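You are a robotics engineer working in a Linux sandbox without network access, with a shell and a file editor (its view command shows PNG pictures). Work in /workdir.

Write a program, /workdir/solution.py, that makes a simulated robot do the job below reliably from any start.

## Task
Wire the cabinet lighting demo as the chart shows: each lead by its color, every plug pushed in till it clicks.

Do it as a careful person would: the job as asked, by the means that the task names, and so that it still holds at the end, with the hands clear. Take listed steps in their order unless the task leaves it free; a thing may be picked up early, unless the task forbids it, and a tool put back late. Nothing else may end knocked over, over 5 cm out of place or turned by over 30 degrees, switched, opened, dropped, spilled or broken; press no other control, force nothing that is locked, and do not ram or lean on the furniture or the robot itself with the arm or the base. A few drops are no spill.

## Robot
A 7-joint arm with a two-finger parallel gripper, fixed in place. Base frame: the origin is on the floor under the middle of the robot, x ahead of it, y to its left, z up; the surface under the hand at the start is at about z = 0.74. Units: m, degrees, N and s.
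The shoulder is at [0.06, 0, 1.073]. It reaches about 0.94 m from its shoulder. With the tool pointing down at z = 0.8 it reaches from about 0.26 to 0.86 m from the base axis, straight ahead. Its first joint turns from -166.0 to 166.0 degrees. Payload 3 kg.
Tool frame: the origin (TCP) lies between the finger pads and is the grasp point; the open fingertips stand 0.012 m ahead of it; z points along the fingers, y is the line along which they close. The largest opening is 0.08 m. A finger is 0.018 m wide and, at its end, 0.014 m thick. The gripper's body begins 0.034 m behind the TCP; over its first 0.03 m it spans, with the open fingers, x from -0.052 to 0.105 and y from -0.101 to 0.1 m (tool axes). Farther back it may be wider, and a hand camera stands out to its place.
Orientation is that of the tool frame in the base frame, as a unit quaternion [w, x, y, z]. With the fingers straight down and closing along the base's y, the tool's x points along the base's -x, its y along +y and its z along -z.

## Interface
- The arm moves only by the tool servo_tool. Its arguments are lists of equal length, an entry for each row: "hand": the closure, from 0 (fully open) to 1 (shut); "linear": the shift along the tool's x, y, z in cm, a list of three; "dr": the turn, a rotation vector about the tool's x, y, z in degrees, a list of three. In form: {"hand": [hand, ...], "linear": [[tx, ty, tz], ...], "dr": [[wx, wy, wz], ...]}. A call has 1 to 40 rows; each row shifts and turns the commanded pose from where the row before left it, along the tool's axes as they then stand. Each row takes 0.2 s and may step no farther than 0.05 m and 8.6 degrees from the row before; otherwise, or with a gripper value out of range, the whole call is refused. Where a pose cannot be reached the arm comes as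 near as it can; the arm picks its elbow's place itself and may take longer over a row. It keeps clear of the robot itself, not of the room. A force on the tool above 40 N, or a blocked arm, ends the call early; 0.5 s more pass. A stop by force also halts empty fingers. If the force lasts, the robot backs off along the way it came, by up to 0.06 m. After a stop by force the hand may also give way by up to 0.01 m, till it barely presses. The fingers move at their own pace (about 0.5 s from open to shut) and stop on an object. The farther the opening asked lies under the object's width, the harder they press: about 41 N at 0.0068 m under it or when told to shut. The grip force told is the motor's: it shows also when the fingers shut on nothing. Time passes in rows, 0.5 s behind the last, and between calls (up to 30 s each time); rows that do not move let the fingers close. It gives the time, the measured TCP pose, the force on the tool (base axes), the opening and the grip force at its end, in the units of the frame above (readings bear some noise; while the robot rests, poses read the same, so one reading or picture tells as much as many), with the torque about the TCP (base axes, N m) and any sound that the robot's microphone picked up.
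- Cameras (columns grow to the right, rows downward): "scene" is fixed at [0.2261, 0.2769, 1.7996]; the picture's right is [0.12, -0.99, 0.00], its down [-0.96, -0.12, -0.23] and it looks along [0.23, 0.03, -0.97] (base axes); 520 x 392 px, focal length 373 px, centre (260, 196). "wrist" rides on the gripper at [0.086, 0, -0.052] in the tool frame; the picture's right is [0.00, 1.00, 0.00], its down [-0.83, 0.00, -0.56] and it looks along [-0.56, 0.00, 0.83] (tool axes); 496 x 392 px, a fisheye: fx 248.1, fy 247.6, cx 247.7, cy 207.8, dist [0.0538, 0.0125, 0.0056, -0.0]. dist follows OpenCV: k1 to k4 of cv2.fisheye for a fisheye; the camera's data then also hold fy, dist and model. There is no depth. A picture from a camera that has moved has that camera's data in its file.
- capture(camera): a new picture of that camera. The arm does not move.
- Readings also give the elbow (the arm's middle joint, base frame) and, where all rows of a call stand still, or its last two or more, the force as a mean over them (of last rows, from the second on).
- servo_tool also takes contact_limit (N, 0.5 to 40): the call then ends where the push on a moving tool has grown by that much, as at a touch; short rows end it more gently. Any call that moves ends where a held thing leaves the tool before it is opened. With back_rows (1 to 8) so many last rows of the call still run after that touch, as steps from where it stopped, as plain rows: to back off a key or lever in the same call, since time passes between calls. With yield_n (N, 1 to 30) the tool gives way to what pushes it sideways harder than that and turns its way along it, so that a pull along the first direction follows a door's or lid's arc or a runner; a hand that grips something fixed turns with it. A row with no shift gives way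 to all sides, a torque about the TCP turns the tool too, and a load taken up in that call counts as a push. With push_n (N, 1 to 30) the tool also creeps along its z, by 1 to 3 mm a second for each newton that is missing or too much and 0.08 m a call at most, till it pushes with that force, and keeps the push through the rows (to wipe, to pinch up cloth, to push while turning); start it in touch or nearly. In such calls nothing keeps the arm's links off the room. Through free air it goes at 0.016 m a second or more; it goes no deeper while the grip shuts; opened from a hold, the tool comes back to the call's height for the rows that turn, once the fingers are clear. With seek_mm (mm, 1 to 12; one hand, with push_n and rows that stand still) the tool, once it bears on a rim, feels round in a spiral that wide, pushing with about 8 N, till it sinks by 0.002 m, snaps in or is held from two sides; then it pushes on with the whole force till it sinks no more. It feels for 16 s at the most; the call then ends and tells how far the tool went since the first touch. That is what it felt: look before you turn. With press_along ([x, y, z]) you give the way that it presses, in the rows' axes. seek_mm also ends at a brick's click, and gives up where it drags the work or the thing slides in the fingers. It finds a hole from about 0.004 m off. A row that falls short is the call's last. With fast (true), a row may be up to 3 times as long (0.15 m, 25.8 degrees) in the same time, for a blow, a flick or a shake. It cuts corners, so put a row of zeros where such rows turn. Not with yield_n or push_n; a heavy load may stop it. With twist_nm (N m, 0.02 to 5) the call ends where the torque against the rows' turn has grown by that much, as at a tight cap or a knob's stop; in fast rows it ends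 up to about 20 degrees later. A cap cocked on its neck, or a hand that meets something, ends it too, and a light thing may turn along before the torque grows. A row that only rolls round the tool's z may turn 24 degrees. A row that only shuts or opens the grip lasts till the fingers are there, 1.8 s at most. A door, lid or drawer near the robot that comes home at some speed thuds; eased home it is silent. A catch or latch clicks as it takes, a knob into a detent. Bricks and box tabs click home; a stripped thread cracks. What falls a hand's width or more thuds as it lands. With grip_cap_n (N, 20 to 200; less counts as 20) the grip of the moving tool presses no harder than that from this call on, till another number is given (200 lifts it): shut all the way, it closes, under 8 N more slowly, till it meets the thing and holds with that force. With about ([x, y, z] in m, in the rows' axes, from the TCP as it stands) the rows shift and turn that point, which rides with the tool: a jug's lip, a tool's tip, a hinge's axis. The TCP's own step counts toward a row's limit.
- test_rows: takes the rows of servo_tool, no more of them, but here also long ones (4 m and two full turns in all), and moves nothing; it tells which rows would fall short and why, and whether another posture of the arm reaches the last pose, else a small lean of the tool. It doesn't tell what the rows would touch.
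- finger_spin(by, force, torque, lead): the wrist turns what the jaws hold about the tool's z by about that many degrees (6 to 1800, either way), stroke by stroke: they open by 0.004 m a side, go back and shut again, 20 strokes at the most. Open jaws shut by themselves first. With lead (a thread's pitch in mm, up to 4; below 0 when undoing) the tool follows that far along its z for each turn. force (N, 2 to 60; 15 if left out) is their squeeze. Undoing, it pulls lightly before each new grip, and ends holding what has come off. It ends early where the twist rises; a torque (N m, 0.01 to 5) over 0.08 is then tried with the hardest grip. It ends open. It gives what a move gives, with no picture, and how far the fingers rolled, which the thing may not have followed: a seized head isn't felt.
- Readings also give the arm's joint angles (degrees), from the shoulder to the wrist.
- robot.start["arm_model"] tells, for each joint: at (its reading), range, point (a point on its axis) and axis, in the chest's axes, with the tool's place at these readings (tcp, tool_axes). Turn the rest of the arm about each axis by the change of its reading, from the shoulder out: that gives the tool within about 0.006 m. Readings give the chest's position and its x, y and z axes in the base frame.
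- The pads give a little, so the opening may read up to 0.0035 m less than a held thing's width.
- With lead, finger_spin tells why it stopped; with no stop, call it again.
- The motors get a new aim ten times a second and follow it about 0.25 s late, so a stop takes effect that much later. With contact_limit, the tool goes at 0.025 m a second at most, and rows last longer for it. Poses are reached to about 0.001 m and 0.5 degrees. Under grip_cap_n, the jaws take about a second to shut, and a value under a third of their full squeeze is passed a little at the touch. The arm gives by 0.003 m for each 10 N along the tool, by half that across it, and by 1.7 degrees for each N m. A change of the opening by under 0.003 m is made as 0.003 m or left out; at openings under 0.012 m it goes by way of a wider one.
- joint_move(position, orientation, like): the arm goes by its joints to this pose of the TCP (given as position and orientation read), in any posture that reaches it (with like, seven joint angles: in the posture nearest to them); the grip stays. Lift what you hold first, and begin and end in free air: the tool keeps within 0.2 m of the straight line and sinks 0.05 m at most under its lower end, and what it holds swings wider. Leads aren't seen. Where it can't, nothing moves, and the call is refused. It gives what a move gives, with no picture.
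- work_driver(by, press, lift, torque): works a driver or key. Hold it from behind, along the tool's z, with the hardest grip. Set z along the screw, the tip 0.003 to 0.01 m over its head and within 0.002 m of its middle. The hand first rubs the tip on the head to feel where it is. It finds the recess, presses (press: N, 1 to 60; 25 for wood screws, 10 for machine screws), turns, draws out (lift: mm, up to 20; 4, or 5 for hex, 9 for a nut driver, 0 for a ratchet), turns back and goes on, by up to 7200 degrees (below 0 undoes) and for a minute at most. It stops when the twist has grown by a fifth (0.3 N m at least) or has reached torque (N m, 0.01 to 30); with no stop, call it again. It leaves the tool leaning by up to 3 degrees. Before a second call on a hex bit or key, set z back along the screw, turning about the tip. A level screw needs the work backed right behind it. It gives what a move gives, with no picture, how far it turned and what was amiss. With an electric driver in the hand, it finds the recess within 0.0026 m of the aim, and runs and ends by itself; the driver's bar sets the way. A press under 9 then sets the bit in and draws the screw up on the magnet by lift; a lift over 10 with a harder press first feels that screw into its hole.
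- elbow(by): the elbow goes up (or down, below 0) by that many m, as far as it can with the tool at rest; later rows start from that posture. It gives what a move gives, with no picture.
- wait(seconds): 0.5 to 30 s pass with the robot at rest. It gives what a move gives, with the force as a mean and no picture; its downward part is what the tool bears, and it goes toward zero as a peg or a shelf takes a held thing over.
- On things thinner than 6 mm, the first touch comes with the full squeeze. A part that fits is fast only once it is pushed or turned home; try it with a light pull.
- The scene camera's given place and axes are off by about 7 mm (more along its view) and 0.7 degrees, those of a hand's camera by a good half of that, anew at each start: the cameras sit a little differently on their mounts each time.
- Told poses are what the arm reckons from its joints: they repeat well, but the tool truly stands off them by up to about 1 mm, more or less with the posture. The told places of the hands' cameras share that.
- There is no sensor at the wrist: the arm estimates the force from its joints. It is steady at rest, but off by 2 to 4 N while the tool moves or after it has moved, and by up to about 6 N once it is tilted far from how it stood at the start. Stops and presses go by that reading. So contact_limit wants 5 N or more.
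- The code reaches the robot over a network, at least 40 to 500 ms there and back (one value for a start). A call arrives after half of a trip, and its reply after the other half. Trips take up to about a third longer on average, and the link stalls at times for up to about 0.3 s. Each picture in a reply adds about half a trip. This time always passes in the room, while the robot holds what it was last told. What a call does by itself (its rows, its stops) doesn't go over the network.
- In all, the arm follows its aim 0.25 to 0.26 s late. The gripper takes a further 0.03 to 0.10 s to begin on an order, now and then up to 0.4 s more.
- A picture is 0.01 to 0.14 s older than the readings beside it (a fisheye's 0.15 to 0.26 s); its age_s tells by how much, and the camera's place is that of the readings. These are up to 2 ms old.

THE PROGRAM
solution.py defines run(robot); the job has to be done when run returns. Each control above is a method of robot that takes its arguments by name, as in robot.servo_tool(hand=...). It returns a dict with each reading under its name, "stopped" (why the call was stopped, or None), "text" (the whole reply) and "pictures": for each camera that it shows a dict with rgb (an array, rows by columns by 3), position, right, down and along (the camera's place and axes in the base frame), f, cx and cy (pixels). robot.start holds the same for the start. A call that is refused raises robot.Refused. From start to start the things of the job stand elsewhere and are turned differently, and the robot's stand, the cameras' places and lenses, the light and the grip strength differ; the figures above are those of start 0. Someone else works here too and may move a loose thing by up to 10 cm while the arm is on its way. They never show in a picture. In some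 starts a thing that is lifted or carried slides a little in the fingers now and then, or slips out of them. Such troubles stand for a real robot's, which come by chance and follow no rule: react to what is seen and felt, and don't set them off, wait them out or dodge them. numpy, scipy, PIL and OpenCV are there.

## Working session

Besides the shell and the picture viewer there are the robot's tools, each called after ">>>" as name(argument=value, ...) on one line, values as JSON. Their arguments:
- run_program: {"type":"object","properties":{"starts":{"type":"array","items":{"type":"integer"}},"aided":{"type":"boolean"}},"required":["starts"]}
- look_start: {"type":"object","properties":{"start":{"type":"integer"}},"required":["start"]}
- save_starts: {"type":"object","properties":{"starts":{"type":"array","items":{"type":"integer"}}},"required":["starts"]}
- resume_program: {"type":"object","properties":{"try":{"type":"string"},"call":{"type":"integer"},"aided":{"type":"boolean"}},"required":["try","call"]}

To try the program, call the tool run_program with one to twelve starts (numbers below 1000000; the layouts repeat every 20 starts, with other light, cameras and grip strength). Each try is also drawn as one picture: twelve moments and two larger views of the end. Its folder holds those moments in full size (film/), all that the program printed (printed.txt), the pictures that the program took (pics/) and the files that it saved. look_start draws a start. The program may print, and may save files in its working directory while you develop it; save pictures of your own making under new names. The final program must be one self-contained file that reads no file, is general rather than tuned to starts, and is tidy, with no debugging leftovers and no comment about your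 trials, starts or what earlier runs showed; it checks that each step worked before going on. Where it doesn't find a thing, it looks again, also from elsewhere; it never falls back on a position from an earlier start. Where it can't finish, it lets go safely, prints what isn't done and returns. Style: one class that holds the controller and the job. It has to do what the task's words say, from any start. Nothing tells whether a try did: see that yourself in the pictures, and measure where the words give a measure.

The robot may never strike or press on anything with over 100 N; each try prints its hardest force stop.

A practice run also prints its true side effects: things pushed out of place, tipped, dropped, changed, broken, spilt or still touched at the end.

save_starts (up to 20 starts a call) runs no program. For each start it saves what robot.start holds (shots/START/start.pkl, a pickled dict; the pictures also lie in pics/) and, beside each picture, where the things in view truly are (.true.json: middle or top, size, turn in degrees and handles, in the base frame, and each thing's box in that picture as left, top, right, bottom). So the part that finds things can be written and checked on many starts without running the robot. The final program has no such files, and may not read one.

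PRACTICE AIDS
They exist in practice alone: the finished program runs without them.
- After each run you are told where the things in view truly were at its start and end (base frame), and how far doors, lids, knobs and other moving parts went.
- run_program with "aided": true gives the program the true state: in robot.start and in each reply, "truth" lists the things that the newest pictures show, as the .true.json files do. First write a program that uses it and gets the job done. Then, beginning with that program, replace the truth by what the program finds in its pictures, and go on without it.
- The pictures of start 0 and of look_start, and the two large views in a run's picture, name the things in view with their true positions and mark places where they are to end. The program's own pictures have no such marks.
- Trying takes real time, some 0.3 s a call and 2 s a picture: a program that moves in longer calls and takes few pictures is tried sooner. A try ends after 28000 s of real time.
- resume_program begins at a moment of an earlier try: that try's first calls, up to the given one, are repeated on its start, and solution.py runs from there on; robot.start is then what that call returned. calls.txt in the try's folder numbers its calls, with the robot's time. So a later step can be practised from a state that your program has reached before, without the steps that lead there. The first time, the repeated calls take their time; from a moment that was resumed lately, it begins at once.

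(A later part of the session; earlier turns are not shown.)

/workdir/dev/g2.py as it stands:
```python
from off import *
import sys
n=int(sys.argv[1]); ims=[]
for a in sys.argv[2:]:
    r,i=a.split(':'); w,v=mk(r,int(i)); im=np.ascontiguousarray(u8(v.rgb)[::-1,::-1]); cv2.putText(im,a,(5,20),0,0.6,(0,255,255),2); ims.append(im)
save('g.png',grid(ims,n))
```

>>> run_program(starts=[81,82,88,89,91,93,94,96,97,99,107,117])

```text
start 81: the program ran to its end; ended at 742 s after 474 calls; force stops 0; side effects: none; picture: runs/020_start81/film.png
truly, at the start (base frame, m): purple lead middle [0.226, 0.387, 0.743]; purple plug middle [0.266, 0.497, 0.746], turned -40.0 degrees; purple plug middle [0.327, 0.446, 0.746], turned -40.0 degrees; yellow lead middle [0.144, 0.545, 0.743]; yellow plug middle [0.206, 0.644, 0.746], turned -52.0 degrees; yellow plug middle [0.255, 0.581, 0.746], turned -52.0 degrees; orange lead middle [0.376, 0.298, 0.743]; orange plug middle [0.428, 0.403, 0.746], turned -46.0 degrees; orange plug middle [0.483, 0.345, 0.746], turned -46.0 degrees; red lead middle [0.655, 0.051, 0.743]; red plug middle [0.725, 0.144, 0.746], turned -57.0 degrees; red plug middle [0.768, 0.077, 0.746], turned -57.0 degrees; green lead middle [0.464, 0.224, 0.743]; green plug middle [0.51, 0.331, 0.746], turned -43.0 degrees; green plug middle [0.568, 0.276, 0.746], turned -43.0 degrees; blue lead middle [0.431, 0.099, 0.742]
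truly, at the end (base frame, m): purple lead middle [0.304, 0.478, 0.755]; purple plug middle [0.287, 0.626, 0.77], turned -45.0 degrees; purple plug middle [0.453, 0.46, 0.771], turned -46.0 degrees; yellow lead middle [0.309, 0.452, 0.756]; yellow plug middle [0.354, 0.559, 0.771], turned -45.0 degrees; yellow plug middle [0.42, 0.493, 0.77], turned -45.0 degrees; orange lead middle [0.441, 0.32, 0.756]; orange plug middle [0.486, 0.427, 0.77], turned -45.0 degrees; orange plug middle [0.551, 0.362, 0.77], turned -45.0 degrees; red lead middle [0.606, 0.179, 0.758]; red plug middle [0.583, 0.331, 0.77], turned -45.0 degrees; red plug middle [0.757, 0.156, 0.77], turned -45.0 degrees; green lead middle [0.642, 0.147, 0.758]; green plug middle [0.614, 0.3, 0.77], turned -45.0 degrees; green plug middle [0.796, 0.117, 0.77], turned -45.0 degrees; blue lead middle [0.608, 0.155, 0.753]
All twelve plugs clicked in as the chart shows and are still home.

start 82: the program ran to its end; ended at 718 s after 454 calls; force stops 0; side effects: none; picture: runs/020_start82/film.png
truly, at the start (base frame, m): purple lead middle [0.195, 0.421, 0.743]; purple plug middle [0.273, 0.508, 0.746], turned -62.0 degrees; purple plug middle [0.311, 0.437, 0.746], turned -62.0 degrees; yellow lead middle [0.134, 0.525, 0.743]; yellow plug middle [0.204, 0.618, 0.746], turned -57.0 degrees; yellow plug middle [0.248, 0.551, 0.746], turned -57.0 degrees; orange lead middle [0.302, 0.299, 0.743]; orange plug middle [0.364, 0.398, 0.746], turned -53.0 degrees; orange plug middle [0.413, 0.334, 0.746], turned -53.0 degrees; red lead middle [0.553, -0.016, 0.742]; red plug middle [0.642, 0.059, 0.746], turned -71.0 degrees; red plug middle [0.669, -0.016, 0.746], turned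 -71.0 degrees; green lead middle [0.391, 0.244, 0.743]; green plug middle [0.479, 0.321, 0.746], turned -69.0 degrees; green plug middle [0.508, 0.246, 0.746], turned -69.0 degrees; blue lead middle [0.502, 0.076, 0.743]
truly, at the end (base frame, m): purple lead middle [0.304, 0.478, 0.755]; purple plug middle [0.287, 0.626, 0.77], turned -45.0 degrees; purple plug middle [0.453, 0.46, 0.77], turned -45.0 degrees; yellow lead middle [0.309, 0.452, 0.755]; yellow plug middle [0.354, 0.559, 0.77], turned -45.0 degrees; yellow plug middle [0.42, 0.493, 0.77], turned -45.0 degrees; orange lead middle [0.444, 0.316, 0.755]; orange plug middle [0.486, 0.427, 0.77], turned -45.0 degrees; orange plug middle [0.551, 0.362, 0.77], turned -45.0 degrees; red lead middle [0.606, 0.179, 0.758]; red plug middle [0.583, 0.331, 0.77], turned -45.0 degrees; red plug middle [0.757, 0.156, 0.771], turned -45.0 degrees; green lead middle [0.642, 0.147, 0.759]; green plug middle [0.614, 0.3, 0.77], turned -45.0 degrees; green plug middle [0.796, 0.117, 0.77], turned -45.0 degrees; blue lead middle [0.61, 0.153, 0.753]
All twelve plugs clicked in as the chart shows and are still home.

start 88: the program ran to its end; ended at 745 s after 477 calls; force stops 0; side effects: none; picture: runs/020_start88/film.png
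truly, at the start (base frame, m): purple lead middle [0.344, 0.359, 0.743]; purple plug middle [0.376, 0.471, 0.746], turned -36.0 degrees; purple plug middle [0.44, 0.424, 0.746], turned -36.0 degrees; yellow lead middle [0.273, 0.477, 0.743]; yellow plug middle [0.29, 0.593, 0.746], turned -29.0 degrees; yellow plug middle [0.36, 0.554, 0.746], turned -29.0 degrees; orange lead middle [0.437, 0.31, 0.743]; orange plug middle [0.512, 0.399, 0.746], turned -60.0 degrees; orange plug middle [0.552, 0.329, 0.746], turned -60.0 degrees; red lead middle [0.811, -0.033, 0.743]; red plug middle [0.858, 0.074, 0.746], turned -44.0 degrees; red plug middle [0.916, 0.019, 0.746], turned -44.0 degrees; green lead middle [0.54, 0.129, 0.743]; green plug middle [0.559, 0.244, 0.746], turned -29.0 degrees; green plug middle [0.629, 0.205, 0.746], turned -29.0 degrees; blue lead middle [0.66, 0.027, 0.743]
truly, at the end (base frame, m): purple lead middle [0.41, 0.443, 0.755]; purple plug middle [0.393, 0.591, 0.77], turned -45.0 degrees; purple plug middle [0.559, 0.425, 0.77], turned -45.0 degrees; yellow lead middle [0.416, 0.416, 0.755]; yellow plug middle [0.46, 0.524, 0.77], turned -45.0 degrees; yellow plug middle [0.526, 0.458, 0.77], turned -45.0 degrees; orange lead middle [0.55, 0.281, 0.756]; orange plug middle [0.592, 0.391, 0.771], turned -45.0 degrees; orange plug middle [0.657, 0.326, 0.77], turned -45.0 degrees; red lead middle [0.712, 0.144, 0.759]; red plug middle [0.689, 0.295, 0.77], turned -45.0 degrees; red plug middle [0.863, 0.121, 0.77], turned -45.0 degrees; green lead middle [0.748, 0.111, 0.758]; green plug middle [0.72, 0.264, 0.77], turned -45.0 degrees; green plug middle [0.902, 0.082, 0.77], turned -45.0 degrees; blue lead middle [0.714, 0.119,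 0.753]
All twelve plugs clicked in as the chart shows and are still home.

start 89: the program ran to its end; ended at 899 s after 572 calls; force stops 0; side effects: none; picture: runs/020_start89/film.png
truly, at the start (base frame, m): purple lead middle [0.278, 0.401, 0.743]; purple plug middle [0.361, 0.492, 0.746], turned -74.0 degrees; purple plug middle [0.383, 0.415, 0.746], turned -74.0 degrees; yellow lead middle [0.177, 0.411, 0.743]; yellow plug middle [0.22, 0.519, 0.746], turned -42.0 degrees; yellow plug middle [0.28, 0.466, 0.746], turned -42.0 degrees; orange lead middle [0.371, 0.335, 0.743]; orange plug middle [0.469, 0.399, 0.746], turned -77.0 degrees; orange plug middle [0.487, 0.321, 0.746], turned -77.0 degrees; red lead middle [0.733, -0.056, 0.743]; red plug middle [0.749, 0.059, 0.746], turned -28.0 degrees; red plug middle [0.82, 0.021, 0.746], turned -28.0 degrees; green lead middle [0.52, 0.178, 0.743]; green plug middle [0.575, 0.28, 0.746], turned -48.0 degrees; green plug middle [0.628, 0.22, 0.746], turned -48.0 degrees; blue lead middle [0.601, 0.032, 0.743]
truly, at the end (base frame, m): purple lead middle [0.346, 0.438, 0.755]; purple plug middle [0.322, 0.591, 0.77], turned -45.0 degrees; purple plug middle [0.488, 0.425, 0.77], turned -45.0 degrees; yellow lead middle [0.344, 0.416, 0.756]; yellow plug middle [0.389, 0.524, 0.77], turned -45.0 degrees; yellow plug middle [0.455, 0.458, 0.77], turned -45.0 degrees; orange lead middle [0.483, 0.28, 0.753]; orange plug middle [0.522, 0.391, 0.77], turned -45.0 degrees; orange plug middle [0.587, 0.326, 0.771], turned -44.0 degrees; red lead middle [0.642, 0.144, 0.759]; red plug middle [0.618, 0.295, 0.77], turned -45.0 degrees; red plug middle [0.792, 0.121, 0.77],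 turned -45.0 degrees; green lead middle [0.678, 0.111, 0.758]; green plug middle [0.649, 0.264, 0.77], turned -44.0 degrees; green plug middle [0.831, 0.082, 0.77], turned -45.0 degrees; blue lead middle [0.643, 0.119, 0.752]
All twelve plugs clicked in as the chart shows and are still home.

start 91: the program ran to its end; ended at 622 s after 418 calls; force stops 0; side effects: none; picture: runs/020_start91/film.png
truly, at the start (base frame, m): purple lead middle [0.282, 0.438, 0.743]; purple plug middle [0.348, 0.534, 0.746], turned -55.0 degrees; purple plug middle [0.394, 0.469, 0.746], turned -55.0 degrees; yellow lead middle [0.118, 0.509, 0.743]; yellow plug middle [0.217, 0.57, 0.746], turned -79.0 degrees; yellow plug middle [0.233, 0.492, 0.746], turned -79.0 degrees; orange lead middle [0.382, 0.329, 0.743]; orange plug middle [0.427, 0.437, 0.746], turned -43.0 degrees; orange plug middle [0.486, 0.383, 0.746], turned -43.0 degrees; red lead middle [0.646, 0.045, 0.743]; red plug middle [0.701, 0.147, 0.746], turned -48.0 degrees; red plug middle [0.754, 0.087, 0.746], turned -48.0 degrees; green lead middle [0.45, 0.257, 0.743]; green plug middle [0.514, 0.354, 0.746], turned -53.0 degrees; green plug middle [0.562, 0.29, 0.746], turned -53.0 degrees; blue lead middle [0.545, 0.153, 0.743]
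truly, at the end (base frame, m): purple lead middle [0.34, 0.513, 0.755]; purple plug middle [0.322, 0.662, 0.77], turned -45.0 degrees; purple plug middle [0.488, 0.495, 0.771], turned -44.0 degrees; yellow lead middle [0.344, 0.487, 0.755]; yellow plug middle [0.389, 0.594, 0.77], turned -45.0 degrees; yellow plug middle [0.455, 0.529, 0.77], turned -45.0 degrees; orange lead middle [0.476, 0.355, 0.756]; orange plug middle [0.522, 0.462, 0.771], turned -45.0 degrees; orange plug middle [0.587, 0.397, 0.77], turned -45.0 degrees; red lead middle [0.641, 0.215, 0.757]; red plug middle [0.618, 0.366, 0.77], turned -45.0 degrees; red plug middle [0.792, 0.191, 0.77], turned -45.0 degrees; green lead middle [0.678, 0.182, 0.758]; green plug middle [0.649, 0.335, 0.77], turned -45.0 degrees; green plug middle [0.831, 0.153, 0.77], turned -45.0 degrees; blue lead middle [0.643, 0.19, 0.752]
All twelve plugs clicked in as the chart shows and are still home.

start 93: the program ran to its end; ended at 769 s after 469 calls; force stops 0; side effects: none; picture: runs/020_start93/film.png
truly, at the start (base frame, m): purple lead middle [0.353, 0.331, 0.743]; purple plug middle [0.434, 0.415, 0.746], turned -64.0 degrees; purple plug middle [0.469, 0.343, 0.746], turned -64.0 degrees; yellow lead middle [0.193, 0.35, 0.742]; yellow plug middle [0.258, 0.447, 0.746], turned -54.0 degrees; yellow plug middle [0.305, 0.383, 0.746], turned -54.0 degrees; orange lead middle [0.502, 0.211, 0.743]; orange plug middle [0.532, 0.324, 0.746], turned -35.0 degrees; orange plug middle [0.597, 0.278, 0.746], turned -35.0 degrees; red lead middle [0.666, -0.126, 0.742]; red plug middle [0.745, -0.04, 0.746], turned -63.0 degrees; red plug middle [0.781, -0.111, 0.746], turned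 -63.0 degrees; green lead middle [0.57, 0.102, 0.743]; green plug middle [0.632, 0.196, 0.746], turned -48.0 degrees; green plug middle [0.685, 0.137, 0.746], turned -48.0 degrees; blue lead middle [0.54, -0.012, 0.741]
truly, at the end (base frame, m): purple lead middle [0.411, 0.372, 0.755]; purple plug middle [0.393, 0.52, 0.77], turned -45.0 degrees; purple plug middle [0.559, 0.354, 0.77], turned -45.0 degrees; yellow lead middle [0.415, 0.346, 0.755]; yellow plug middle [0.46, 0.453, 0.77], turned -45.0 degrees; yellow plug middle [0.526, 0.387, 0.77], turned -45.0 degrees; orange lead middle [0.547, 0.213, 0.755]; orange plug middle [0.592, 0.321, 0.77], turned -45.0 degrees; orange plug middle [0.657, 0.256, 0.77], turned -45.0 degrees; red lead middle [0.712, 0.073, 0.759]; red plug middle [0.689, 0.225, 0.77], turned -45.0 degrees; red plug middle [0.863, 0.05, 0.771], turned -45.0 degrees; green lead middle [0.747, 0.042, 0.758]; green plug middle [0.72, 0.193, 0.77], turned -43.0 degrees; green plug middle [0.902, 0.011, 0.769], turned -45.0 degrees; blue lead middle [0.713, 0.049, 0.753]
All twelve plugs clicked in as the chart shows and are still home.

start 94: the program ran to its end; ended at 709 s after 458 calls; force stops 0; side effects: none; picture: runs/020_start94/film.png
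truly, at the start (base frame, m): purple lead middle [0.27, 0.396, 0.743]; purple plug middle [0.335, 0.503, 0.746], turned -69.0 degrees; purple plug middle [0.364, 0.428, 0.746], turned -69.0 degrees; yellow lead middle [0.179, 0.384, 0.743]; yellow plug middle [0.177, 0.501, 0.746], turned -19.0 degrees; yellow plug middle [0.252, 0.475, 0.746], turned -19.0 degrees; orange lead middle [0.416, 0.246, 0.743]; orange plug middle [0.422, 0.363, 0.746], turned -23.0 degrees; orange plug middle [0.496, 0.331, 0.746], turned -23.0 degrees; red lead middle [0.729, -0.045, 0.743]; red plug middle [0.78, 0.06, 0.746], turned -46.0 degrees; red plug middle [0.836, 0.002, 0.746], turned -46.0 degrees; green lead middle [0.521, 0.179, 0.743]; green plug middle [0.57, 0.285, 0.746], turned -45.0 degrees; green plug middle [0.627, 0.229, 0.746], turned -45.0 degrees; blue lead middle [0.616, 0.071, 0.743]
truly, at the end (base frame, m): purple lead middle [0.348, 0.438, 0.755]; purple plug middle [0.322, 0.591, 0.77], turned -45.0 degrees; purple plug middle [0.488, 0.425, 0.77], turned -45.0 degrees; yellow lead middle [0.344, 0.416, 0.755]; yellow plug middle [0.389, 0.524, 0.77], turned -45.0 degrees; yellow plug middle [0.455, 0.458, 0.77], turned -45.0 degrees; orange lead middle [0.476, 0.285, 0.755]; orange plug middle [0.522, 0.392, 0.77], turned -45.0 degrees; orange plug middle [0.587, 0.326, 0.77], turned -45.0 degrees; red lead middle [0.641, 0.144, 0.758]; red plug middle [0.618, 0.295, 0.769], turned -45.0 degrees; red plug middle [0.792, 0.121, 0.77], turned -45.0 degrees; green lead middle [0.677, 0.111, 0.758]; green plug middle [0.649, 0.264, 0.77], turned -45.0 degrees; green plug middle [0.831, 0.082, 0.77], turned -45.0 degrees; blue lead middle [0.643, 0.119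, 0.752]
All twelve plugs clicked in as the chart shows and are still home.

start 96: the program ran to its end; ended at 865 s after 484 calls; force stops 0; side effects: none; picture: runs/020_start96/film.png
truly, at the start (base frame, m): purple lead middle [0.365, 0.255, 0.743]; purple plug middle [0.419, 0.357, 0.746], turned -52.0 degrees; purple plug middle [0.474, 0.3, 0.746], turned -50.0 degrees; yellow lead middle [0.273, 0.485, 0.743]; yellow plug middle [0.288, 0.601, 0.746], turned -27.0 degrees; yellow plug middle [0.359, 0.564, 0.746], turned -27.0 degrees; orange lead middle [0.416, 0.283, 0.743]; orange plug middle [0.499, 0.365, 0.746], turned -66.0 degrees; orange plug middle [0.531, 0.29, 0.746], turned -62.0 degrees; red lead middle [0.808, -0.045, 0.743]; red plug middle [0.799, 0.071, 0.746], turned -16.0 degrees; red plug middle [0.876, 0.05, 0.746], turned -16.0 degrees; green lead middle [0.555, 0.231, 0.743]; green plug middle [0.622, 0.326, 0.746], turned -56.0 degrees; green plug middle [0.668, 0.26, 0.746], turned -56.0 degrees; blue lead middle [0.618, 0.066, 0.743]
truly, at the end (base frame, m): purple lead middle [0.41, 0.443, 0.754]; purple plug middle [0.393, 0.591, 0.77], turned -45.0 degrees; purple plug middle [0.559, 0.425, 0.77], turned -46.0 degrees; yellow lead middle [0.416, 0.416, 0.755]; yellow plug middle [0.46, 0.524, 0.77], turned -45.0 degrees; yellow plug middle [0.526, 0.458, 0.77], turned -45.0 degrees; orange lead middle [0.547, 0.285, 0.755]; orange plug middle [0.592, 0.392, 0.77], turned -45.0 degrees; orange plug middle [0.657, 0.327, 0.77], turned -45.0 degrees; red lead middle [0.712, 0.144, 0.758]; red plug middle [0.689, 0.295, 0.77], turned -45.0 degrees; red plug middle [0.863, 0.121, 0.771],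 turned -45.0 degrees; green lead middle [0.749, 0.111, 0.759]; green plug middle [0.72, 0.264, 0.77], turned -45.0 degrees; green plug middle [0.902, 0.082, 0.77], turned -44.0 degrees; blue lead middle [0.716, 0.117, 0.753]
All twelve plugs clicked in as the chart shows and are still home.

start 97: the program ran to its end; ended at 2042 s after 1418 calls; force stops 3, the hardest at 40 N; side effects: none; picture: runs/020_start97/film.png
truly, at the start (base frame, m): purple lead middle [0.274, 0.485, 0.744]; purple plug middle [0.357, 0.568, 0.746], turned -68.0 degrees; purple plug middle [0.387, 0.494, 0.746], turned -68.0 degrees; yellow lead middle [0.185, 0.422, 0.742]; yellow plug middle [0.231, 0.529, 0.746], turned -43.0 degrees; yellow plug middle [0.289, 0.474, 0.746], turned -43.0 degrees; orange lead middle [0.376, 0.305, 0.744]; orange plug middle [0.424, 0.412, 0.746], turned -48.0 degrees; orange plug middle [0.481, 0.354, 0.746], turned -46.0 degrees; red lead middle [0.585, 0.082, 0.744]; red plug middle [0.69, 0.134, 0.746], turned -84.0 degrees; red plug middle [0.699, 0.054, 0.746], turned -83.0 degrees; green lead middle [0.412, 0.326, 0.743]; green plug middle [0.486, 0.419, 0.746], turned -59.0 degrees; green plug middle [0.523, 0.348, 0.746], turned -54.0 degrees; blue lead middle [0.546, 0.082, 0.742]
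truly, at the end (base frame, m): purple lead middle [0.341, 0.512, 0.755]; purple plug middle [0.322, 0.662, 0.77], turned -45.0 degrees; purple plug middle [0.488, 0.496, 0.77], turned -46.0 degrees; yellow lead middle [0.347, 0.485, 0.755]; yellow plug middle [0.389, 0.595, 0.77], turned -46.0 degrees; yellow plug middle [0.455, 0.529, 0.77], turned -45.0 degrees; orange lead middle [0.478, 0.354, 0.754]; orange plug middle [0.522, 0.462, 0.769], turned -45.0 degrees; orange plug middle [0.587, 0.397, 0.77], turned -45.0 degrees; red lead middle [0.656, 0.215, 0.765]; red plug middle [0.618, 0.366, 0.77], turned -14.0 degrees; red plug middle [0.793, 0.191, 0.77], turned -44.0 degrees; green lead middle [0.687, 0.175, 0.762]; green plug middle [0.649, 0.335, 0.77], turned -45.0 degrees; green plug middle [0.831, 0.153, 0.77], turned -46.0 degrees; blue lead middle [0.664, 0.19, 0.754]
All twelve plugs clicked in as the chart shows and are still home.

start 99: the program ran to its end; ended at 772 s after 515 calls; force stops 0; side effects: none; picture: runs/020_start99/film.png
truly, at the start (base frame, m): purple lead middle [0.26, 0.33, 0.743]; purple plug middle [0.344, 0.411, 0.746], turned -66.0 degrees; purple plug middle [0.377, 0.338, 0.746], turned -66.0 degrees; yellow lead middle [0.137, 0.391, 0.742]; yellow plug middle [0.231, 0.46, 0.746], turned -74.0 degrees; yellow plug middle [0.253, 0.383, 0.746], turned -74.0 degrees; orange lead middle [0.41, 0.2, 0.743]; orange plug middle [0.438, 0.313, 0.746], turned -34.0 degrees; orange plug middle [0.504, 0.269, 0.746], turned -34.0 degrees; red lead middle [0.795, -0.092, 0.743]; red plug middle [0.786, 0.024, 0.746], turned -16.0 degrees; red plug middle [0.863, 0.003, 0.746], turned -15.0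 degrees; green lead middle [0.55, 0.15, 0.743]; green plug middle [0.584, 0.261, 0.746], turned -37.0 degrees; green plug middle [0.648, 0.213, 0.746], turned -37.0 degrees; blue lead middle [0.603, 0.041, 0.743]
truly, at the end (base frame, m): purple lead middle [0.376, 0.407, 0.755]; purple plug middle [0.358, 0.555, 0.77], turned -44.0 degrees; purple plug middle [0.524, 0.389, 0.77], turned -45.0 degrees; yellow lead middle [0.38, 0.381, 0.755]; yellow plug middle [0.425, 0.488, 0.77], turned -45.0 degrees; yellow plug middle [0.49, 0.423, 0.77], turned -45.0 degrees; orange lead middle [0.511, 0.249, 0.755]; orange plug middle [0.557, 0.356, 0.77], turned -45.0 degrees; orange plug middle [0.622, 0.291, 0.77], turned -45.0 degrees; red lead middle [0.676, 0.109, 0.758]; red plug middle [0.653, 0.26, 0.77], turned -45.0 degrees; red plug middle [0.828, 0.085, 0.77], turned -45.0 degrees; green lead middle [0.713, 0.077, 0.757]; green plug middle [0.684, 0.229, 0.77], turned -45.0 degrees; green plug middle [0.867, 0.046, 0.769], turned -43.0 degrees; blue lead middle [0.679, 0.083, 0.752]
All twelve plugs clicked in as the chart shows and are still home.

start 107: the program ran to its end; ended at 781 s after 439 calls; force stops 0; side effects: none; picture: runs/020_start107/film.png
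truly, at the start (base frame, m): purple lead middle [0.313, 0.391, 0.743]; purple plug middle [0.359, 0.51, 0.746], turned -31.0 degrees; purple plug middle [0.413, 0.434, 0.746], turned -42.0 degrees; yellow lead middle [0.234, 0.597, 0.743]; yellow plug middle [0.322, 0.674, 0.746], turned -69.0 degrees; yellow plug middle [0.351, 0.599, 0.746], turned -69.0 degrees; orange lead middle [0.398, 0.339, 0.743]; orange plug middle [0.463, 0.431, 0.746], turned -52.0 degrees; orange plug middle [0.512, 0.372, 0.746], turned -57.0 degrees; red lead middle [0.787, 0.026, 0.743]; red plug middle [0.774, 0.142, 0.746], turned -14.0 degrees; red plug middle [0.852, 0.122, 0.746], turned -14.0 degrees; green lead middle [0.514, 0.32, 0.743]; green plug middle [0.593, 0.411, 0.746], turned -65.0 degrees; green plug middle [0.626, 0.338, 0.746], turned -65.0 degrees; blue lead middle [0.607, 0.068, 0.742]
truly, at the end (base frame, m): purple lead middle [0.411, 0.513, 0.755]; purple plug middle [0.393, 0.662, 0.77], turned -45.0 degrees; purple plug middle [0.559, 0.496, 0.77], turned -45.0 degrees; yellow lead middle [0.415, 0.487, 0.755]; yellow plug middle [0.46, 0.594, 0.77], turned -45.0 degrees; yellow plug middle [0.526, 0.529, 0.77], turned -45.0 degrees; orange lead middle [0.55, 0.352, 0.755]; orange plug middle [0.592, 0.462, 0.77], turned -45.0 degrees; orange plug middle [0.657, 0.397, 0.77], turned -45.0 degrees; red lead middle [0.711, 0.215, 0.758]; red plug middle [0.689, 0.366, 0.77], turned -45.0 degrees; red plug middle [0.863, 0.191, 0.77], turned -45.0 degrees; green lead middle [0.75, 0.18, 0.758]; green plug middle [0.72, 0.335, 0.77], turned -45.0 degrees; green plug middle [0.902, 0.152, 0.77], turned -44.0 degrees; blue lead middle [0.718, 0.186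, 0.753]
All twelve plugs clicked in as the chart shows and are still home.

start 117: the program ran to its end; ended at 1943 s after 1330 calls; force stops 0; side effects: none; picture: runs/020_start117/film.png
truly, at the start (base frame, m): purple lead middle [0.274, 0.485, 0.744]; purple plug middle [0.357, 0.568, 0.746], turned -68.0 degrees; purple plug middle [0.387, 0.494, 0.746], turned -68.0 degrees; yellow lead middle [0.185, 0.422, 0.742]; yellow plug middle [0.231, 0.529, 0.746], turned -43.0 degrees; yellow plug middle [0.289, 0.474, 0.746], turned -43.0 degrees; orange lead middle [0.376, 0.305, 0.744]; orange plug middle [0.424, 0.412, 0.746], turned -48.0 degrees; orange plug middle [0.481, 0.354, 0.746], turned -46.0 degrees; red lead middle [0.585, 0.082, 0.744]; red plug middle [0.69, 0.134, 0.746], turned -84.0 degrees; red plug middle [0.699, 0.054, 0.746], turned -83.0 degrees; green lead middle [0.412, 0.326, 0.743]; green plug middle [0.486, 0.419, 0.746], turned -59.0 degrees; green plug middle [0.523, 0.348, 0.746], turned -54.0 degrees; blue lead middle [0.546, 0.082, 0.742]
truly, at the end (base frame, m): purple lead middle [0.341, 0.512, 0.755]; purple plug middle [0.322, 0.662, 0.77], turned -45.0 degrees; purple plug middle [0.488, 0.495, 0.77], turned -45.0 degrees; yellow lead middle [0.347, 0.484, 0.756]; yellow plug middle [0.389, 0.594, 0.77], turned -45.0 degrees; yellow plug middle [0.455, 0.529, 0.77], turned -45.0 degrees; orange lead middle [0.509, 0.335, 0.768]; orange plug middle [0.522, 0.461, 0.77], turned -43.0 degrees; orange plug middle [0.587, 0.397, 0.77], turned -43.0 degrees; red lead middle [0.663, 0.212, 0.766]; red plug middle [0.619, 0.365, 0.77], turned 139.0 degrees; red plug middle [0.792, 0.19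, 0.77], turned -42.0 degrees; green lead middle [0.683, 0.174, 0.764]; green plug middle [0.648, 0.332, 0.769], turned -41.0 degrees; green plug middle [0.826, 0.15, 0.77], turned -49.0 degrees; blue lead middle [0.701, 0.203, 0.747]
Stopped: it took too many tries. Not done: lights SPOT.
```

```bash
cd /workdir && f(){ grep -v "^ seat\|  hover\|  hold\|  push\|  seek\|^row\|^adjust\|^chart\|  shut w11\|nose" $1 | sed 's/row [0-9]*: the force on the tool changed by as much as was aske\? / /; s/array//g; s/  */ /g' | grep -v "STOP.*w 0.011. F.*0.0[34].\]" | cut -c1-140 | head -$2; }; f runs/020_start117/log.txt 75; ls -d runs/*start{17,37,57}; f $(ls -d runs/*start57 | tail -1)/log.txt 45
```

```text
scan () v13 {'r': [[0.7, -0.13], [0.77, -0.18]], 'o': [[0.4, -0.12], [0.32, -0.12]], 'y': [[0.18, -0.17], [0.1, -0.17]], 'g': [[0.43, -0.09]
BLUE t54 v14 (0.571 -0.170 b15 f0.89 s1.00) (0.649 -0.150 b14 f0.89 s1.00)
RED t57 v15 (0.703 -0.127 b-39 f0.89 s1.00) (0.766 -0.176 b-39 f0.88 s1.00)
BLUE t61 v16 (0.571 -0.169 b15 f0.89 s1.00) (0.649 -0.149 b14 f0.89 s1.00)
 take (0.571 -0.169 b15 f0.89 s1.00) v16 -> 8 cord 36 {} clut 0 tilt 15 back 5 sw 0 op 26
BLUE t104 v20 (0.672 -0.138 b-15 f0.88 s0.97)
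 take (0.672 -0.138 b-15 f0.88 s0.97) v20 -> 9 cord 40 {'red': 27} clut 91 tilt 20 back 13 sw 0 op 19
 tow ('41.6 op16', ([ 0.579, -0.241, 0.013]), ([-0.045, 0.078, 0.003]), ([ 0.639, -0.217, 0.006]))
RED t108 v21 (0.703 -0.127 b-40 f0.87 s1.00) (0.766 -0.177 b-38 f0.88 s1.00)
 take (0.766 -0.177 b-38 f0.88 s1.00) v21 -> 10 cord 40 {} clut 0 tilt 20 back 5 sw 0 op 26
BLUE t152 v25 (0.673 -0.136 b-19 f0.88 s0.95)
 take (0.673 -0.136 b-19 f0.88 s0.95) v25 -> 9 cord 40 {'red': 14} clut 109 tilt 20 back 13 sw 0 op 19
 tow ('8.5 op16', ([ 0.608, -0.232, 0.013]), ([-0.098, 0.037, 0.003]), ([ 0.626, -0.223, 0.006]))
 shut w2.7 h13.8
BLUE t178 v26 (0.629 -0.120 b-38 f0.75 s0.95)
 take (0.629 -0.120 b-41 f0.88 s0.96) v27 -> 9 cord 40 {'red': 11} clut 77 tilt 20 back 9 sw 0 op 19
 tow ('7.1 op16', ([ 0.559, -0.188, 0.013]), ([-0.09 , -0.007, 0.003]), ([ 0.569, -0.182, 0.006]))
 shut w2.0 h12.7
BLUE t204 v28 (0.575 -0.121 b-22 f0.84 s0.95)
 take (0.576 -0.121 b-23 f0.88 s0.96) v29 -> 9 cord 40 {'red': 9} clut 68 tilt 20 back 5 sw 0 op 19
 tow ('7.9 op16', ([ 0.514, -0.204, 0.013]), ([-0.071, 0.056, 0.003]), ([ 0.531, -0.194, 0.006]))
 shut w2.7 h13.3
BLUE t232 v30 (0.592 -0.094 b-26 f0.64 s0.89)
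 take (0.591 -0.094 b-27 f0.86 s0.94) v31 -> 9 cord 40 {'red': 9} clut 66 tilt 20 back 5 sw 0 op 19
RED t237 v32 (0.630 -0.079 b-50 f0.89 s0.99)
 take (0.630 -0.078 b-51 f0.90 s1.00) v33 -> 6 cord 40 {'blue': 13} clut 1 tilt 15 back 5 sw 12 op 31
 tow ('10.3 op16', ([ 0.588, -0.167, 0.013]), ([0.111, 0.046, 0.003]), ([ 0.579, -0.159, 0.006]))
 shut w2.3 h13.5
RED t265 v34 (0.689 -0.024 b-13 f0.87 s0.85)
 take (0.689 -0.025 b-13 f0.88 s0.90) v35 -> 6 cord 31 {'blue': 13} clut 13 tilt 25 back 13 sw 0 op 19
 tow ('25.4 op16', ([ 0.695, -0.171, 0.013]), ([0.103, 0.02 , 0.003]), ([ 0.664, -0.12 , 0.006]))
BLUE t320 v40 (0.454 -0.095 b88 f0.80 s1.00)
 take (0.455 -0.094 b91 f0.89 s1.00) v41 -> 9 cord 40 {'red': 27} None
 take (0.455 -0.094 b91 f0.89 s1.00) v41 -> None cord 40 {'red': 27} None
GREEN t326 v42 (0.357 -0.069 b-14 f0.89 s1.00) (0.410 -0.088 b-2 f0.89 s0.97)
PURPLE t328 v43 (0.160 -0.055 b-23 f0.89 s1.00) (0.234 -0.086 b-23 f0.89 s0.99)
 take (0.234 -0.086 b-23 f0.89 s0.99) v43 -> 3 cord 35 {} clut 0 tilt 15 back 5 sw 0 op 26
BLUE t368 v47 (0.455 -0.095 b90 f0.86 s1.00)
 take (0.455 -0.095 b90 f0.86 s1.00) v47 -> 9 cord 40 {'red': 27} None
 take (0.455 -0.095 b90 f0.86 s1.00) v47 -> None cord 40 {'red': 27} None
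PURPLE t373 v48 (0.163 -0.054 b-2 f0.88 s0.99)
 take (0.163 -0.054 b-2 f0.88 s0.99) v48 -> 0 cord 40 {} clut 0 tilt 15 back 5 sw 0 op 26
BLUE t416 v52 (0.455 -0.095 b90 f0.88 s1.00)
 take (0.455 -0.095 b90 f0.88 s1.00) v52 -> 9 cord 40 {'red': 27} None
 take (0.455 -0.095 b90 f0.88 s1.00) v52 -> None cord 40 {'red': 27} None
YELLOW t420 v53 (0.099 -0.172 b1 f0.89 s1.00) (0.180 -0.169 b3 f0.88 s0.92)
 take (0.180 -0.169 b3 f0.88 s0.92) v53 -> None cord 37 {} clut 0 tilt 15 back 5 sw 0 op 26
 aside 0.235
YELLOW t455 v55 (0.100 -0.169 b21 f0.90 s1.00) (0.235 -0.099 b1 f0.90 s1.00)
 take (0.101 -0.169 b22 f0.88 s1.00) v56 -> 1 cord 40 {} clut 0 tilt 15 back 5 sw 0 op 26
YELLOW t500 v60 (0.238 -0.096 b-6 f0.69 s1.00)
 take (0.238 -0.096 b-6 f0.69 s1.00) v60 -> 2 cord 40 {} clut 1 tilt 15 back 5 sw 0 op 26
BLUE t539 v64 (0.455 -0.095 b91 f0.88 s1.00)
 take (0.455 -0.095 b91 f0.88 s1.00) v64 -> 9 cord 40 {'red': 27} None
 take (0.455 -0.095 b91 f0.88 s1.00) v64 -> None cord 40 {'red': 27} None
ORANGE t542 v65 (0.318 -0.117 b-4 f0.89 s1.00) (0.397 -0.116 b2 f0.77 s0.90)
 take (0.318 -0.117 b-4 f0.89 s1.00) v65 -> 4 cord 37 {} clut 7 tilt 15 back 5 sw 0 op 19
BLUE t582 v69 (0.455 -0.094 b91 f0.88 s1.00)
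 take (0.455 -0.094 b91 f0.88 s1.00) v69 -> 9 cord 40 {'red': 27} None
 take (0.455 -0.094 b91 f0.88 s1.00) v69 -> None cord 40 {'red': 27} None
ORANGE t585 v70 (0.398 -0.116 b2 f0.66 s0.89)
 take (0.398 -0.116 b2 f0.66 s0.89) v70 -> 5 cord 40 {} clut 75 tilt 15 back 13 sw 0 op 19
 tow ('9.3 op16', ([ 0.366, -0.219, 0.013]), ([-0.094, 0.046, 0.003]), ([ 0.376, -0.212, 0.006]))
 shut w2.1 h12.9
BLUE t610 v71 (0.455 -0.094 b90 f0.88 s1.00)
 take (0.455 -0.094 b90 f0.88 s1.00) v71 -> 9 cord 40 {'red': 27} None
 take (0.455 -0.094 b90 f0.88 s1.00) v71 -> None cord 40 {'red': 27} None
ORANGE t614 v72 (0.374 -0.117 b-57 f0.92 s0.99)
 take (0.373 -0.117 b-58 f0.86 s1.00) v73 -> 5 cord 40 {'yellow': 34} clut 4 tilt 15 back 5 sw 0 op 26
 tow ('33.5 op16', ([ 0.292, -0.17 , 0.013]), ([-0.1 , 0.032, 0.003]), ([ 0.288, -0.169, 0.006]))
BLUE t662 v77 (0.457 -0.095 b91 f0.79 s0.96)
 take (0.457 -0.095 b91 f0.79 s0.96) v77 -> 9 cord 40 {'red': 26} None
 take (0.457 -0.095 b91 f0.79 s0.96) v77 -> None cord 40 {'red': 26} None
GREEN t665 v78 (0.357 -0.068 b-15 f0.54 s0.86) (0.412 -0.087 b-1 f0.89 s1.00)
 take (0.412 -0.087 b-1 f0.89 s1.00) v78 -> None cord 35 {'orange': 21} clut 5 tilt 15 back 5 sw 0 op 26
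runs/011_start17
runs/015_start37
runs/016_start37
runs/016_start57
scan () v13 {'r': [[0.7, -0.13], [0.77, -0.18]], 'o': [[0.4, -0.12], [0.32, -0.12]], 'y': [[0.18, -0.17], [0.1, -0.17]], 'g': [[0.43, -0.09]
BLUE t48 v14 (0.571 -0.170 b14 f0.86 s1.00) (0.649 -0.150 b14 f0.89 s0.99)
RED t51 v15 (0.703 -0.127 b-39 f0.91 s1.00) (0.766 -0.176 b-39 f0.88 s1.00)
BLUE t54 v16 (0.572 -0.170 b15 f0.89 s1.00) (0.649 -0.150 b14 f0.87 s0.99)
 take (0.572 -0.170 b15 f0.89 s1.00) v16 -> 8 cord 39 {} clut 0 tilt 15 back 5 sw 0 op 26
BLUE t93 v19 (0.671 -0.136 b-14 f0.87 s0.98)
 take (0.671 -0.136 b-14 f0.87 s0.98) v19 -> 9 cord 40 {'red': 27} clut 91 tilt 20 back 13 sw -12 op 24
 tow None
RED t129 v22 (0.702 -0.125 b-52 f0.89 s1.00) (0.766 -0.177 b-40 f0.88 s0.99)
 take (0.766 -0.177 b-40 f0.88 s0.99) v22 -> 10 cord 40 {} clut 0 tilt 20 back 5 sw 0 op 26
RED t169 v25 (0.702 -0.122 b-57 f0.88 s1.00)
 take (0.702 -0.122 b-57 f0.88 s1.00) v25 -> 6 cord 40 {'blue': 5} clut 6 tilt 15 back 5 sw 0 op 26
 tow ('7.5 0', ([ 0.664, -0.218, 0.013]), ([0.103, 0.022, 0. ]), ([ 0.654, -0.201, 0.006]))
 STOP t178 w 0.0161 F [0.0, 0.4, 1.2] [ 0.664 -0.219 0.013]
 shut w2.5 h12.8
RED t192 v26 (0.670 -0.115 b42 f0.90 s0.97)
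 take (0.670 -0.115 b44 f0.88 s0.97) v27 -> 6 cord 40 {} clut 23 tilt 20 back 2 sw 0 op 19
GREEN t237 v30 (0.357 -0.069 b-14 f0.89 s1.00) (0.434 -0.094 b-9 f0.89 s0.99)
PURPLE t240 v31 (0.160 -0.055 b-23 f0.87 s1.00) (0.234 -0.086 b-23 f0.88 s0.99)
 take (0.234 -0.086 b-23 f0.88 s0.99) v31 -> 3 cord 40 {} clut 0 tilt 15 back 5 sw 0 op 26
PURPLE t279 v34 (0.163 -0.054 b-1 f0.88 s1.00)
 take (0.163 -0.054 b-1 f0.88 s1.00) v34 -> 0 cord 40 {} clut 0 tilt 15 back 5 sw 0 op 26
YELLOW t316 v37 (0.099 -0.172 b1 f0.89 s1.00) (0.179 -0.169 b3 f0.89 s0.92)
 take (0.179 -0.169 b3 f0.89 s0.92) v37 -> None cord 38 {} clut 0 tilt 15 back 5 sw 0 op 26
 aside 0.235
YELLOW t349 v39 (0.100 -0.170 b20 f0.90 s1.00) (0.234 -0.100 b1 f0.90 s1.00)
 take (0.101 -0.170 b21 f0.88 s1.00) v40 -> 1 cord 40 {} clut 0 tilt 15 back 5 sw 0 op 26
YELLOW t390 v43 (0.238 -0.096 b-3 f0.82 s1.00)
 take (0.238 -0.096 b-3 f0.82 s1.00) v43 -> 2 cord 40 {} clut 0 tilt 15 back 5 sw 0 op 26
ORANGE t424 v46 (0.318 -0.117 b-3 f0.89 s1.00) (0.399 -0.119 b-0 f0.89 s1.00)
 take (0.318 -0.117 b-3 f0.89 s1.00) v46 -> 4 cord 40 {} clut 7 tilt 15 back 5 sw 0 op 19
 STOP t435 w 0.0192 F [-0.2, -0.4, -0.4] [ 0.318 -0.122 0.017]
ORANGE t460 v49 (0.400 -0.118 b3 f0.86 s1.00)
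 take (0.400 -0.118 b3 f0.86 s1.00) v49 -> 5 cord 40 {} clut 9 tilt 15 back 9 sw 0 op 19
GREEN t495 v52 (0.358 -0.069 b-8 f0.60 s0.89) (0.434 -0.094 b-8 f0.89 s0.88)
 take (0.434 -0.094 b-8 f0.89 s0.88) v52 -> None cord 38 {'orange': 18} clut 99 tilt 15 back 5 sw 0 op 19
 tow ('7.3 0', ([ 0.407, -0.217, 0.013]), ([ 0.051, -0.109, 0. ]), ([ 0.41 , -0.209, 0.006]))
 shut w2.5 h12.7
GREEN t519 v53 (0.368 -0.142 b9 f0.87 s0.89) (0.457 -0.200 b9 f0.90 s1.00)
 take (0.457 -0.200 b10 f0.89 s1.00) v54 -> None cord 31 {} clut 0 tilt 15 back 5 sw 0 op 26
 aside 0.568
GREEN t552 v56 (0.368 -0.141 b17 f0.78 s0.91) (0.548 -0.159 b-16 f0.91 s1.00)
 take (0.370 -0.142 b5 f0.50 s0.87) v57 -> None cord 40 {'orange': 4} clut 142 tilt 15 back 5 sw 0 op 26
 tow ('4.4 0', ([ 0.39 , -0.217, 0.013]), ([ 0.03 , -0.085, 0. ]), ([ 0.393, -0.225, 0.006]))
 shut w2.7 h13.6
```

```bash
cd /workdir/dev; python3 g2.py 3 020_start117:20 020_start117:25 020_start117:26 020_start117:28 020_start117:31 020_start117:33 020_start117:35 020_start117:41 020_start117:78; cd ..;  f(){ grep -v "^ seat\|  hover\|  hold\|  push\|  seek\|^row\|^adjust\|^chart\|  shut w11\|nose" $1 | sed 's/row [0-9]*: the force on the tool changed by as much as was aske\? / /; s/array//g; s/  */ /g' | grep -v "STOP.*w 0.011. F.*0.0[34].\]" | cut -c1-140 | head -$2; }; f runs/020_start97/log.txt 32
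```

```text
scan () v13 {'r': [[0.7, -0.13], [0.77, -0.18]], 'o': [[0.4, -0.12], [0.32, -0.12]], 'y': [[0.18, -0.17], [0.1, -0.17]], 'g': [[0.43, -0.09]
BLUE t50 v14 (0.572 -0.170 b15 f0.87 s1.00) (0.649 -0.150 b14 f0.89 s1.00)
RED t54 v15 (0.704 -0.127 b-39 f0.91 s1.00) (0.766 -0.177 b-38 f0.88 s1.00)
BLUE t57 v16 (0.572 -0.170 b15 f0.89 s1.00) (0.649 -0.150 b14 f0.89 s0.99)
 take (0.572 -0.170 b15 f0.89 s1.00) v16 -> 8 cord 39 {} clut 0 tilt 15 back 5 sw 0 op 26
BLUE t96 v20 (0.674 -0.138 b-17 f0.87 s0.94)
 take (0.674 -0.138 b-17 f0.87 s0.94) v20 -> 9 cord 40 {'red': 27} clut 104 tilt 20 back 13 sw 0 op 19
 tow ('41.9 op16', ([ 0.577, -0.239, 0.013]), ([-0.048, 0.076, 0.003]), ([ 0.637, -0.215, 0.006]))
RED t100 v21 (0.703 -0.127 b-40 f0.89 s0.99) (0.766 -0.177 b-39 f0.88 s1.00)
 take (0.766 -0.177 b-39 f0.88 s1.00) v21 -> 10 cord 40 {} clut 0 tilt 20 back 5 sw 0 op 26
BLUE t142 v25 (0.674 -0.137 b-20 f0.87 s0.94)
 take (0.674 -0.137 b-20 f0.87 s0.94) v25 -> 9 cord 40 {'red': 14} clut 102 tilt 20 back 13 sw 0 op 19
 tow ('8.7 op16', ([ 0.615, -0.23 , 0.013]), ([-0.101, 0.029, 0.003]), ([ 0.625, -0.224, 0.006]))
 shut w1.7 h13.5
BLUE t165 v26 (0.627 -0.115 b-31 f0.78 s0.95)
 take (0.627 -0.116 b-34 f0.87 s0.95) v27 -> 9 cord 40 {'red': 12} clut 91 tilt 20 back 13 sw 0 op 19
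 tow ('9.0 op16', ([ 0.543, -0.201, 0.013]), ([-0.084, 0.064, 0.003]), ([ 0.56 , -0.192, 0.006]))
 shut w2.0 h13.0
BLUE t192 v28 (0.590 -0.094 b-25 f0.37 s0.78)
 take (0.590 -0.095 b-28 f0.87 s0.95) v29 -> 9 cord 40 {'red': 11} clut 84 tilt 20 back 9 sw 0 op 19
 tow ('5.3 op16', ([ 0.545, -0.162, 0.013]), ([-0.065, -0.063, 0.003]), ([ 0.542, -0.165, 0.006]))
 shut w2.0 h13.3
BLUE t216 v30 (0.579 -0.105 b-12 f0.90 s0.94)
 take (0.578 -0.106 b-11 f0.87 s0.94) v31 -> 9 cord 40 {'red': 10} clut 79 tilt 20 back 9 sw 0 op 19
RED t221 v32 (0.609 -0.083 b-33 f0.88 s0.98)
 take (0.609 -0.083 b-34 f0.87 s1.00) v33 -> 6 cord 40 {'blue': 11} clut 0 tilt 15 back 5 sw 0 op 26
 tow ('9.2 op16', ([ 0.588, -0.179, 0.013]), ([ 0.119, -0.019, 0.003]), ([ 0.585, -0.177, 0.006]))
 shut w2.0 h13.2
RED t250 v34 (0.679 -0.090 b-12 f0.89 s0.97)
 take (0.679 -0.090 b-12 f0.87 s0.98) v35 -> 6 cord 40 {'blue': 12} clut 4 tilt 15 back 5 sw 0 op 26
 tow ('10.1 op16', ([ 0.689, -0.201, 0.013]), ([0.118, 0.02 , 0.003]), ([ 0.679, -0.195, 0.006]))
 shut w2.0 h13.4
```

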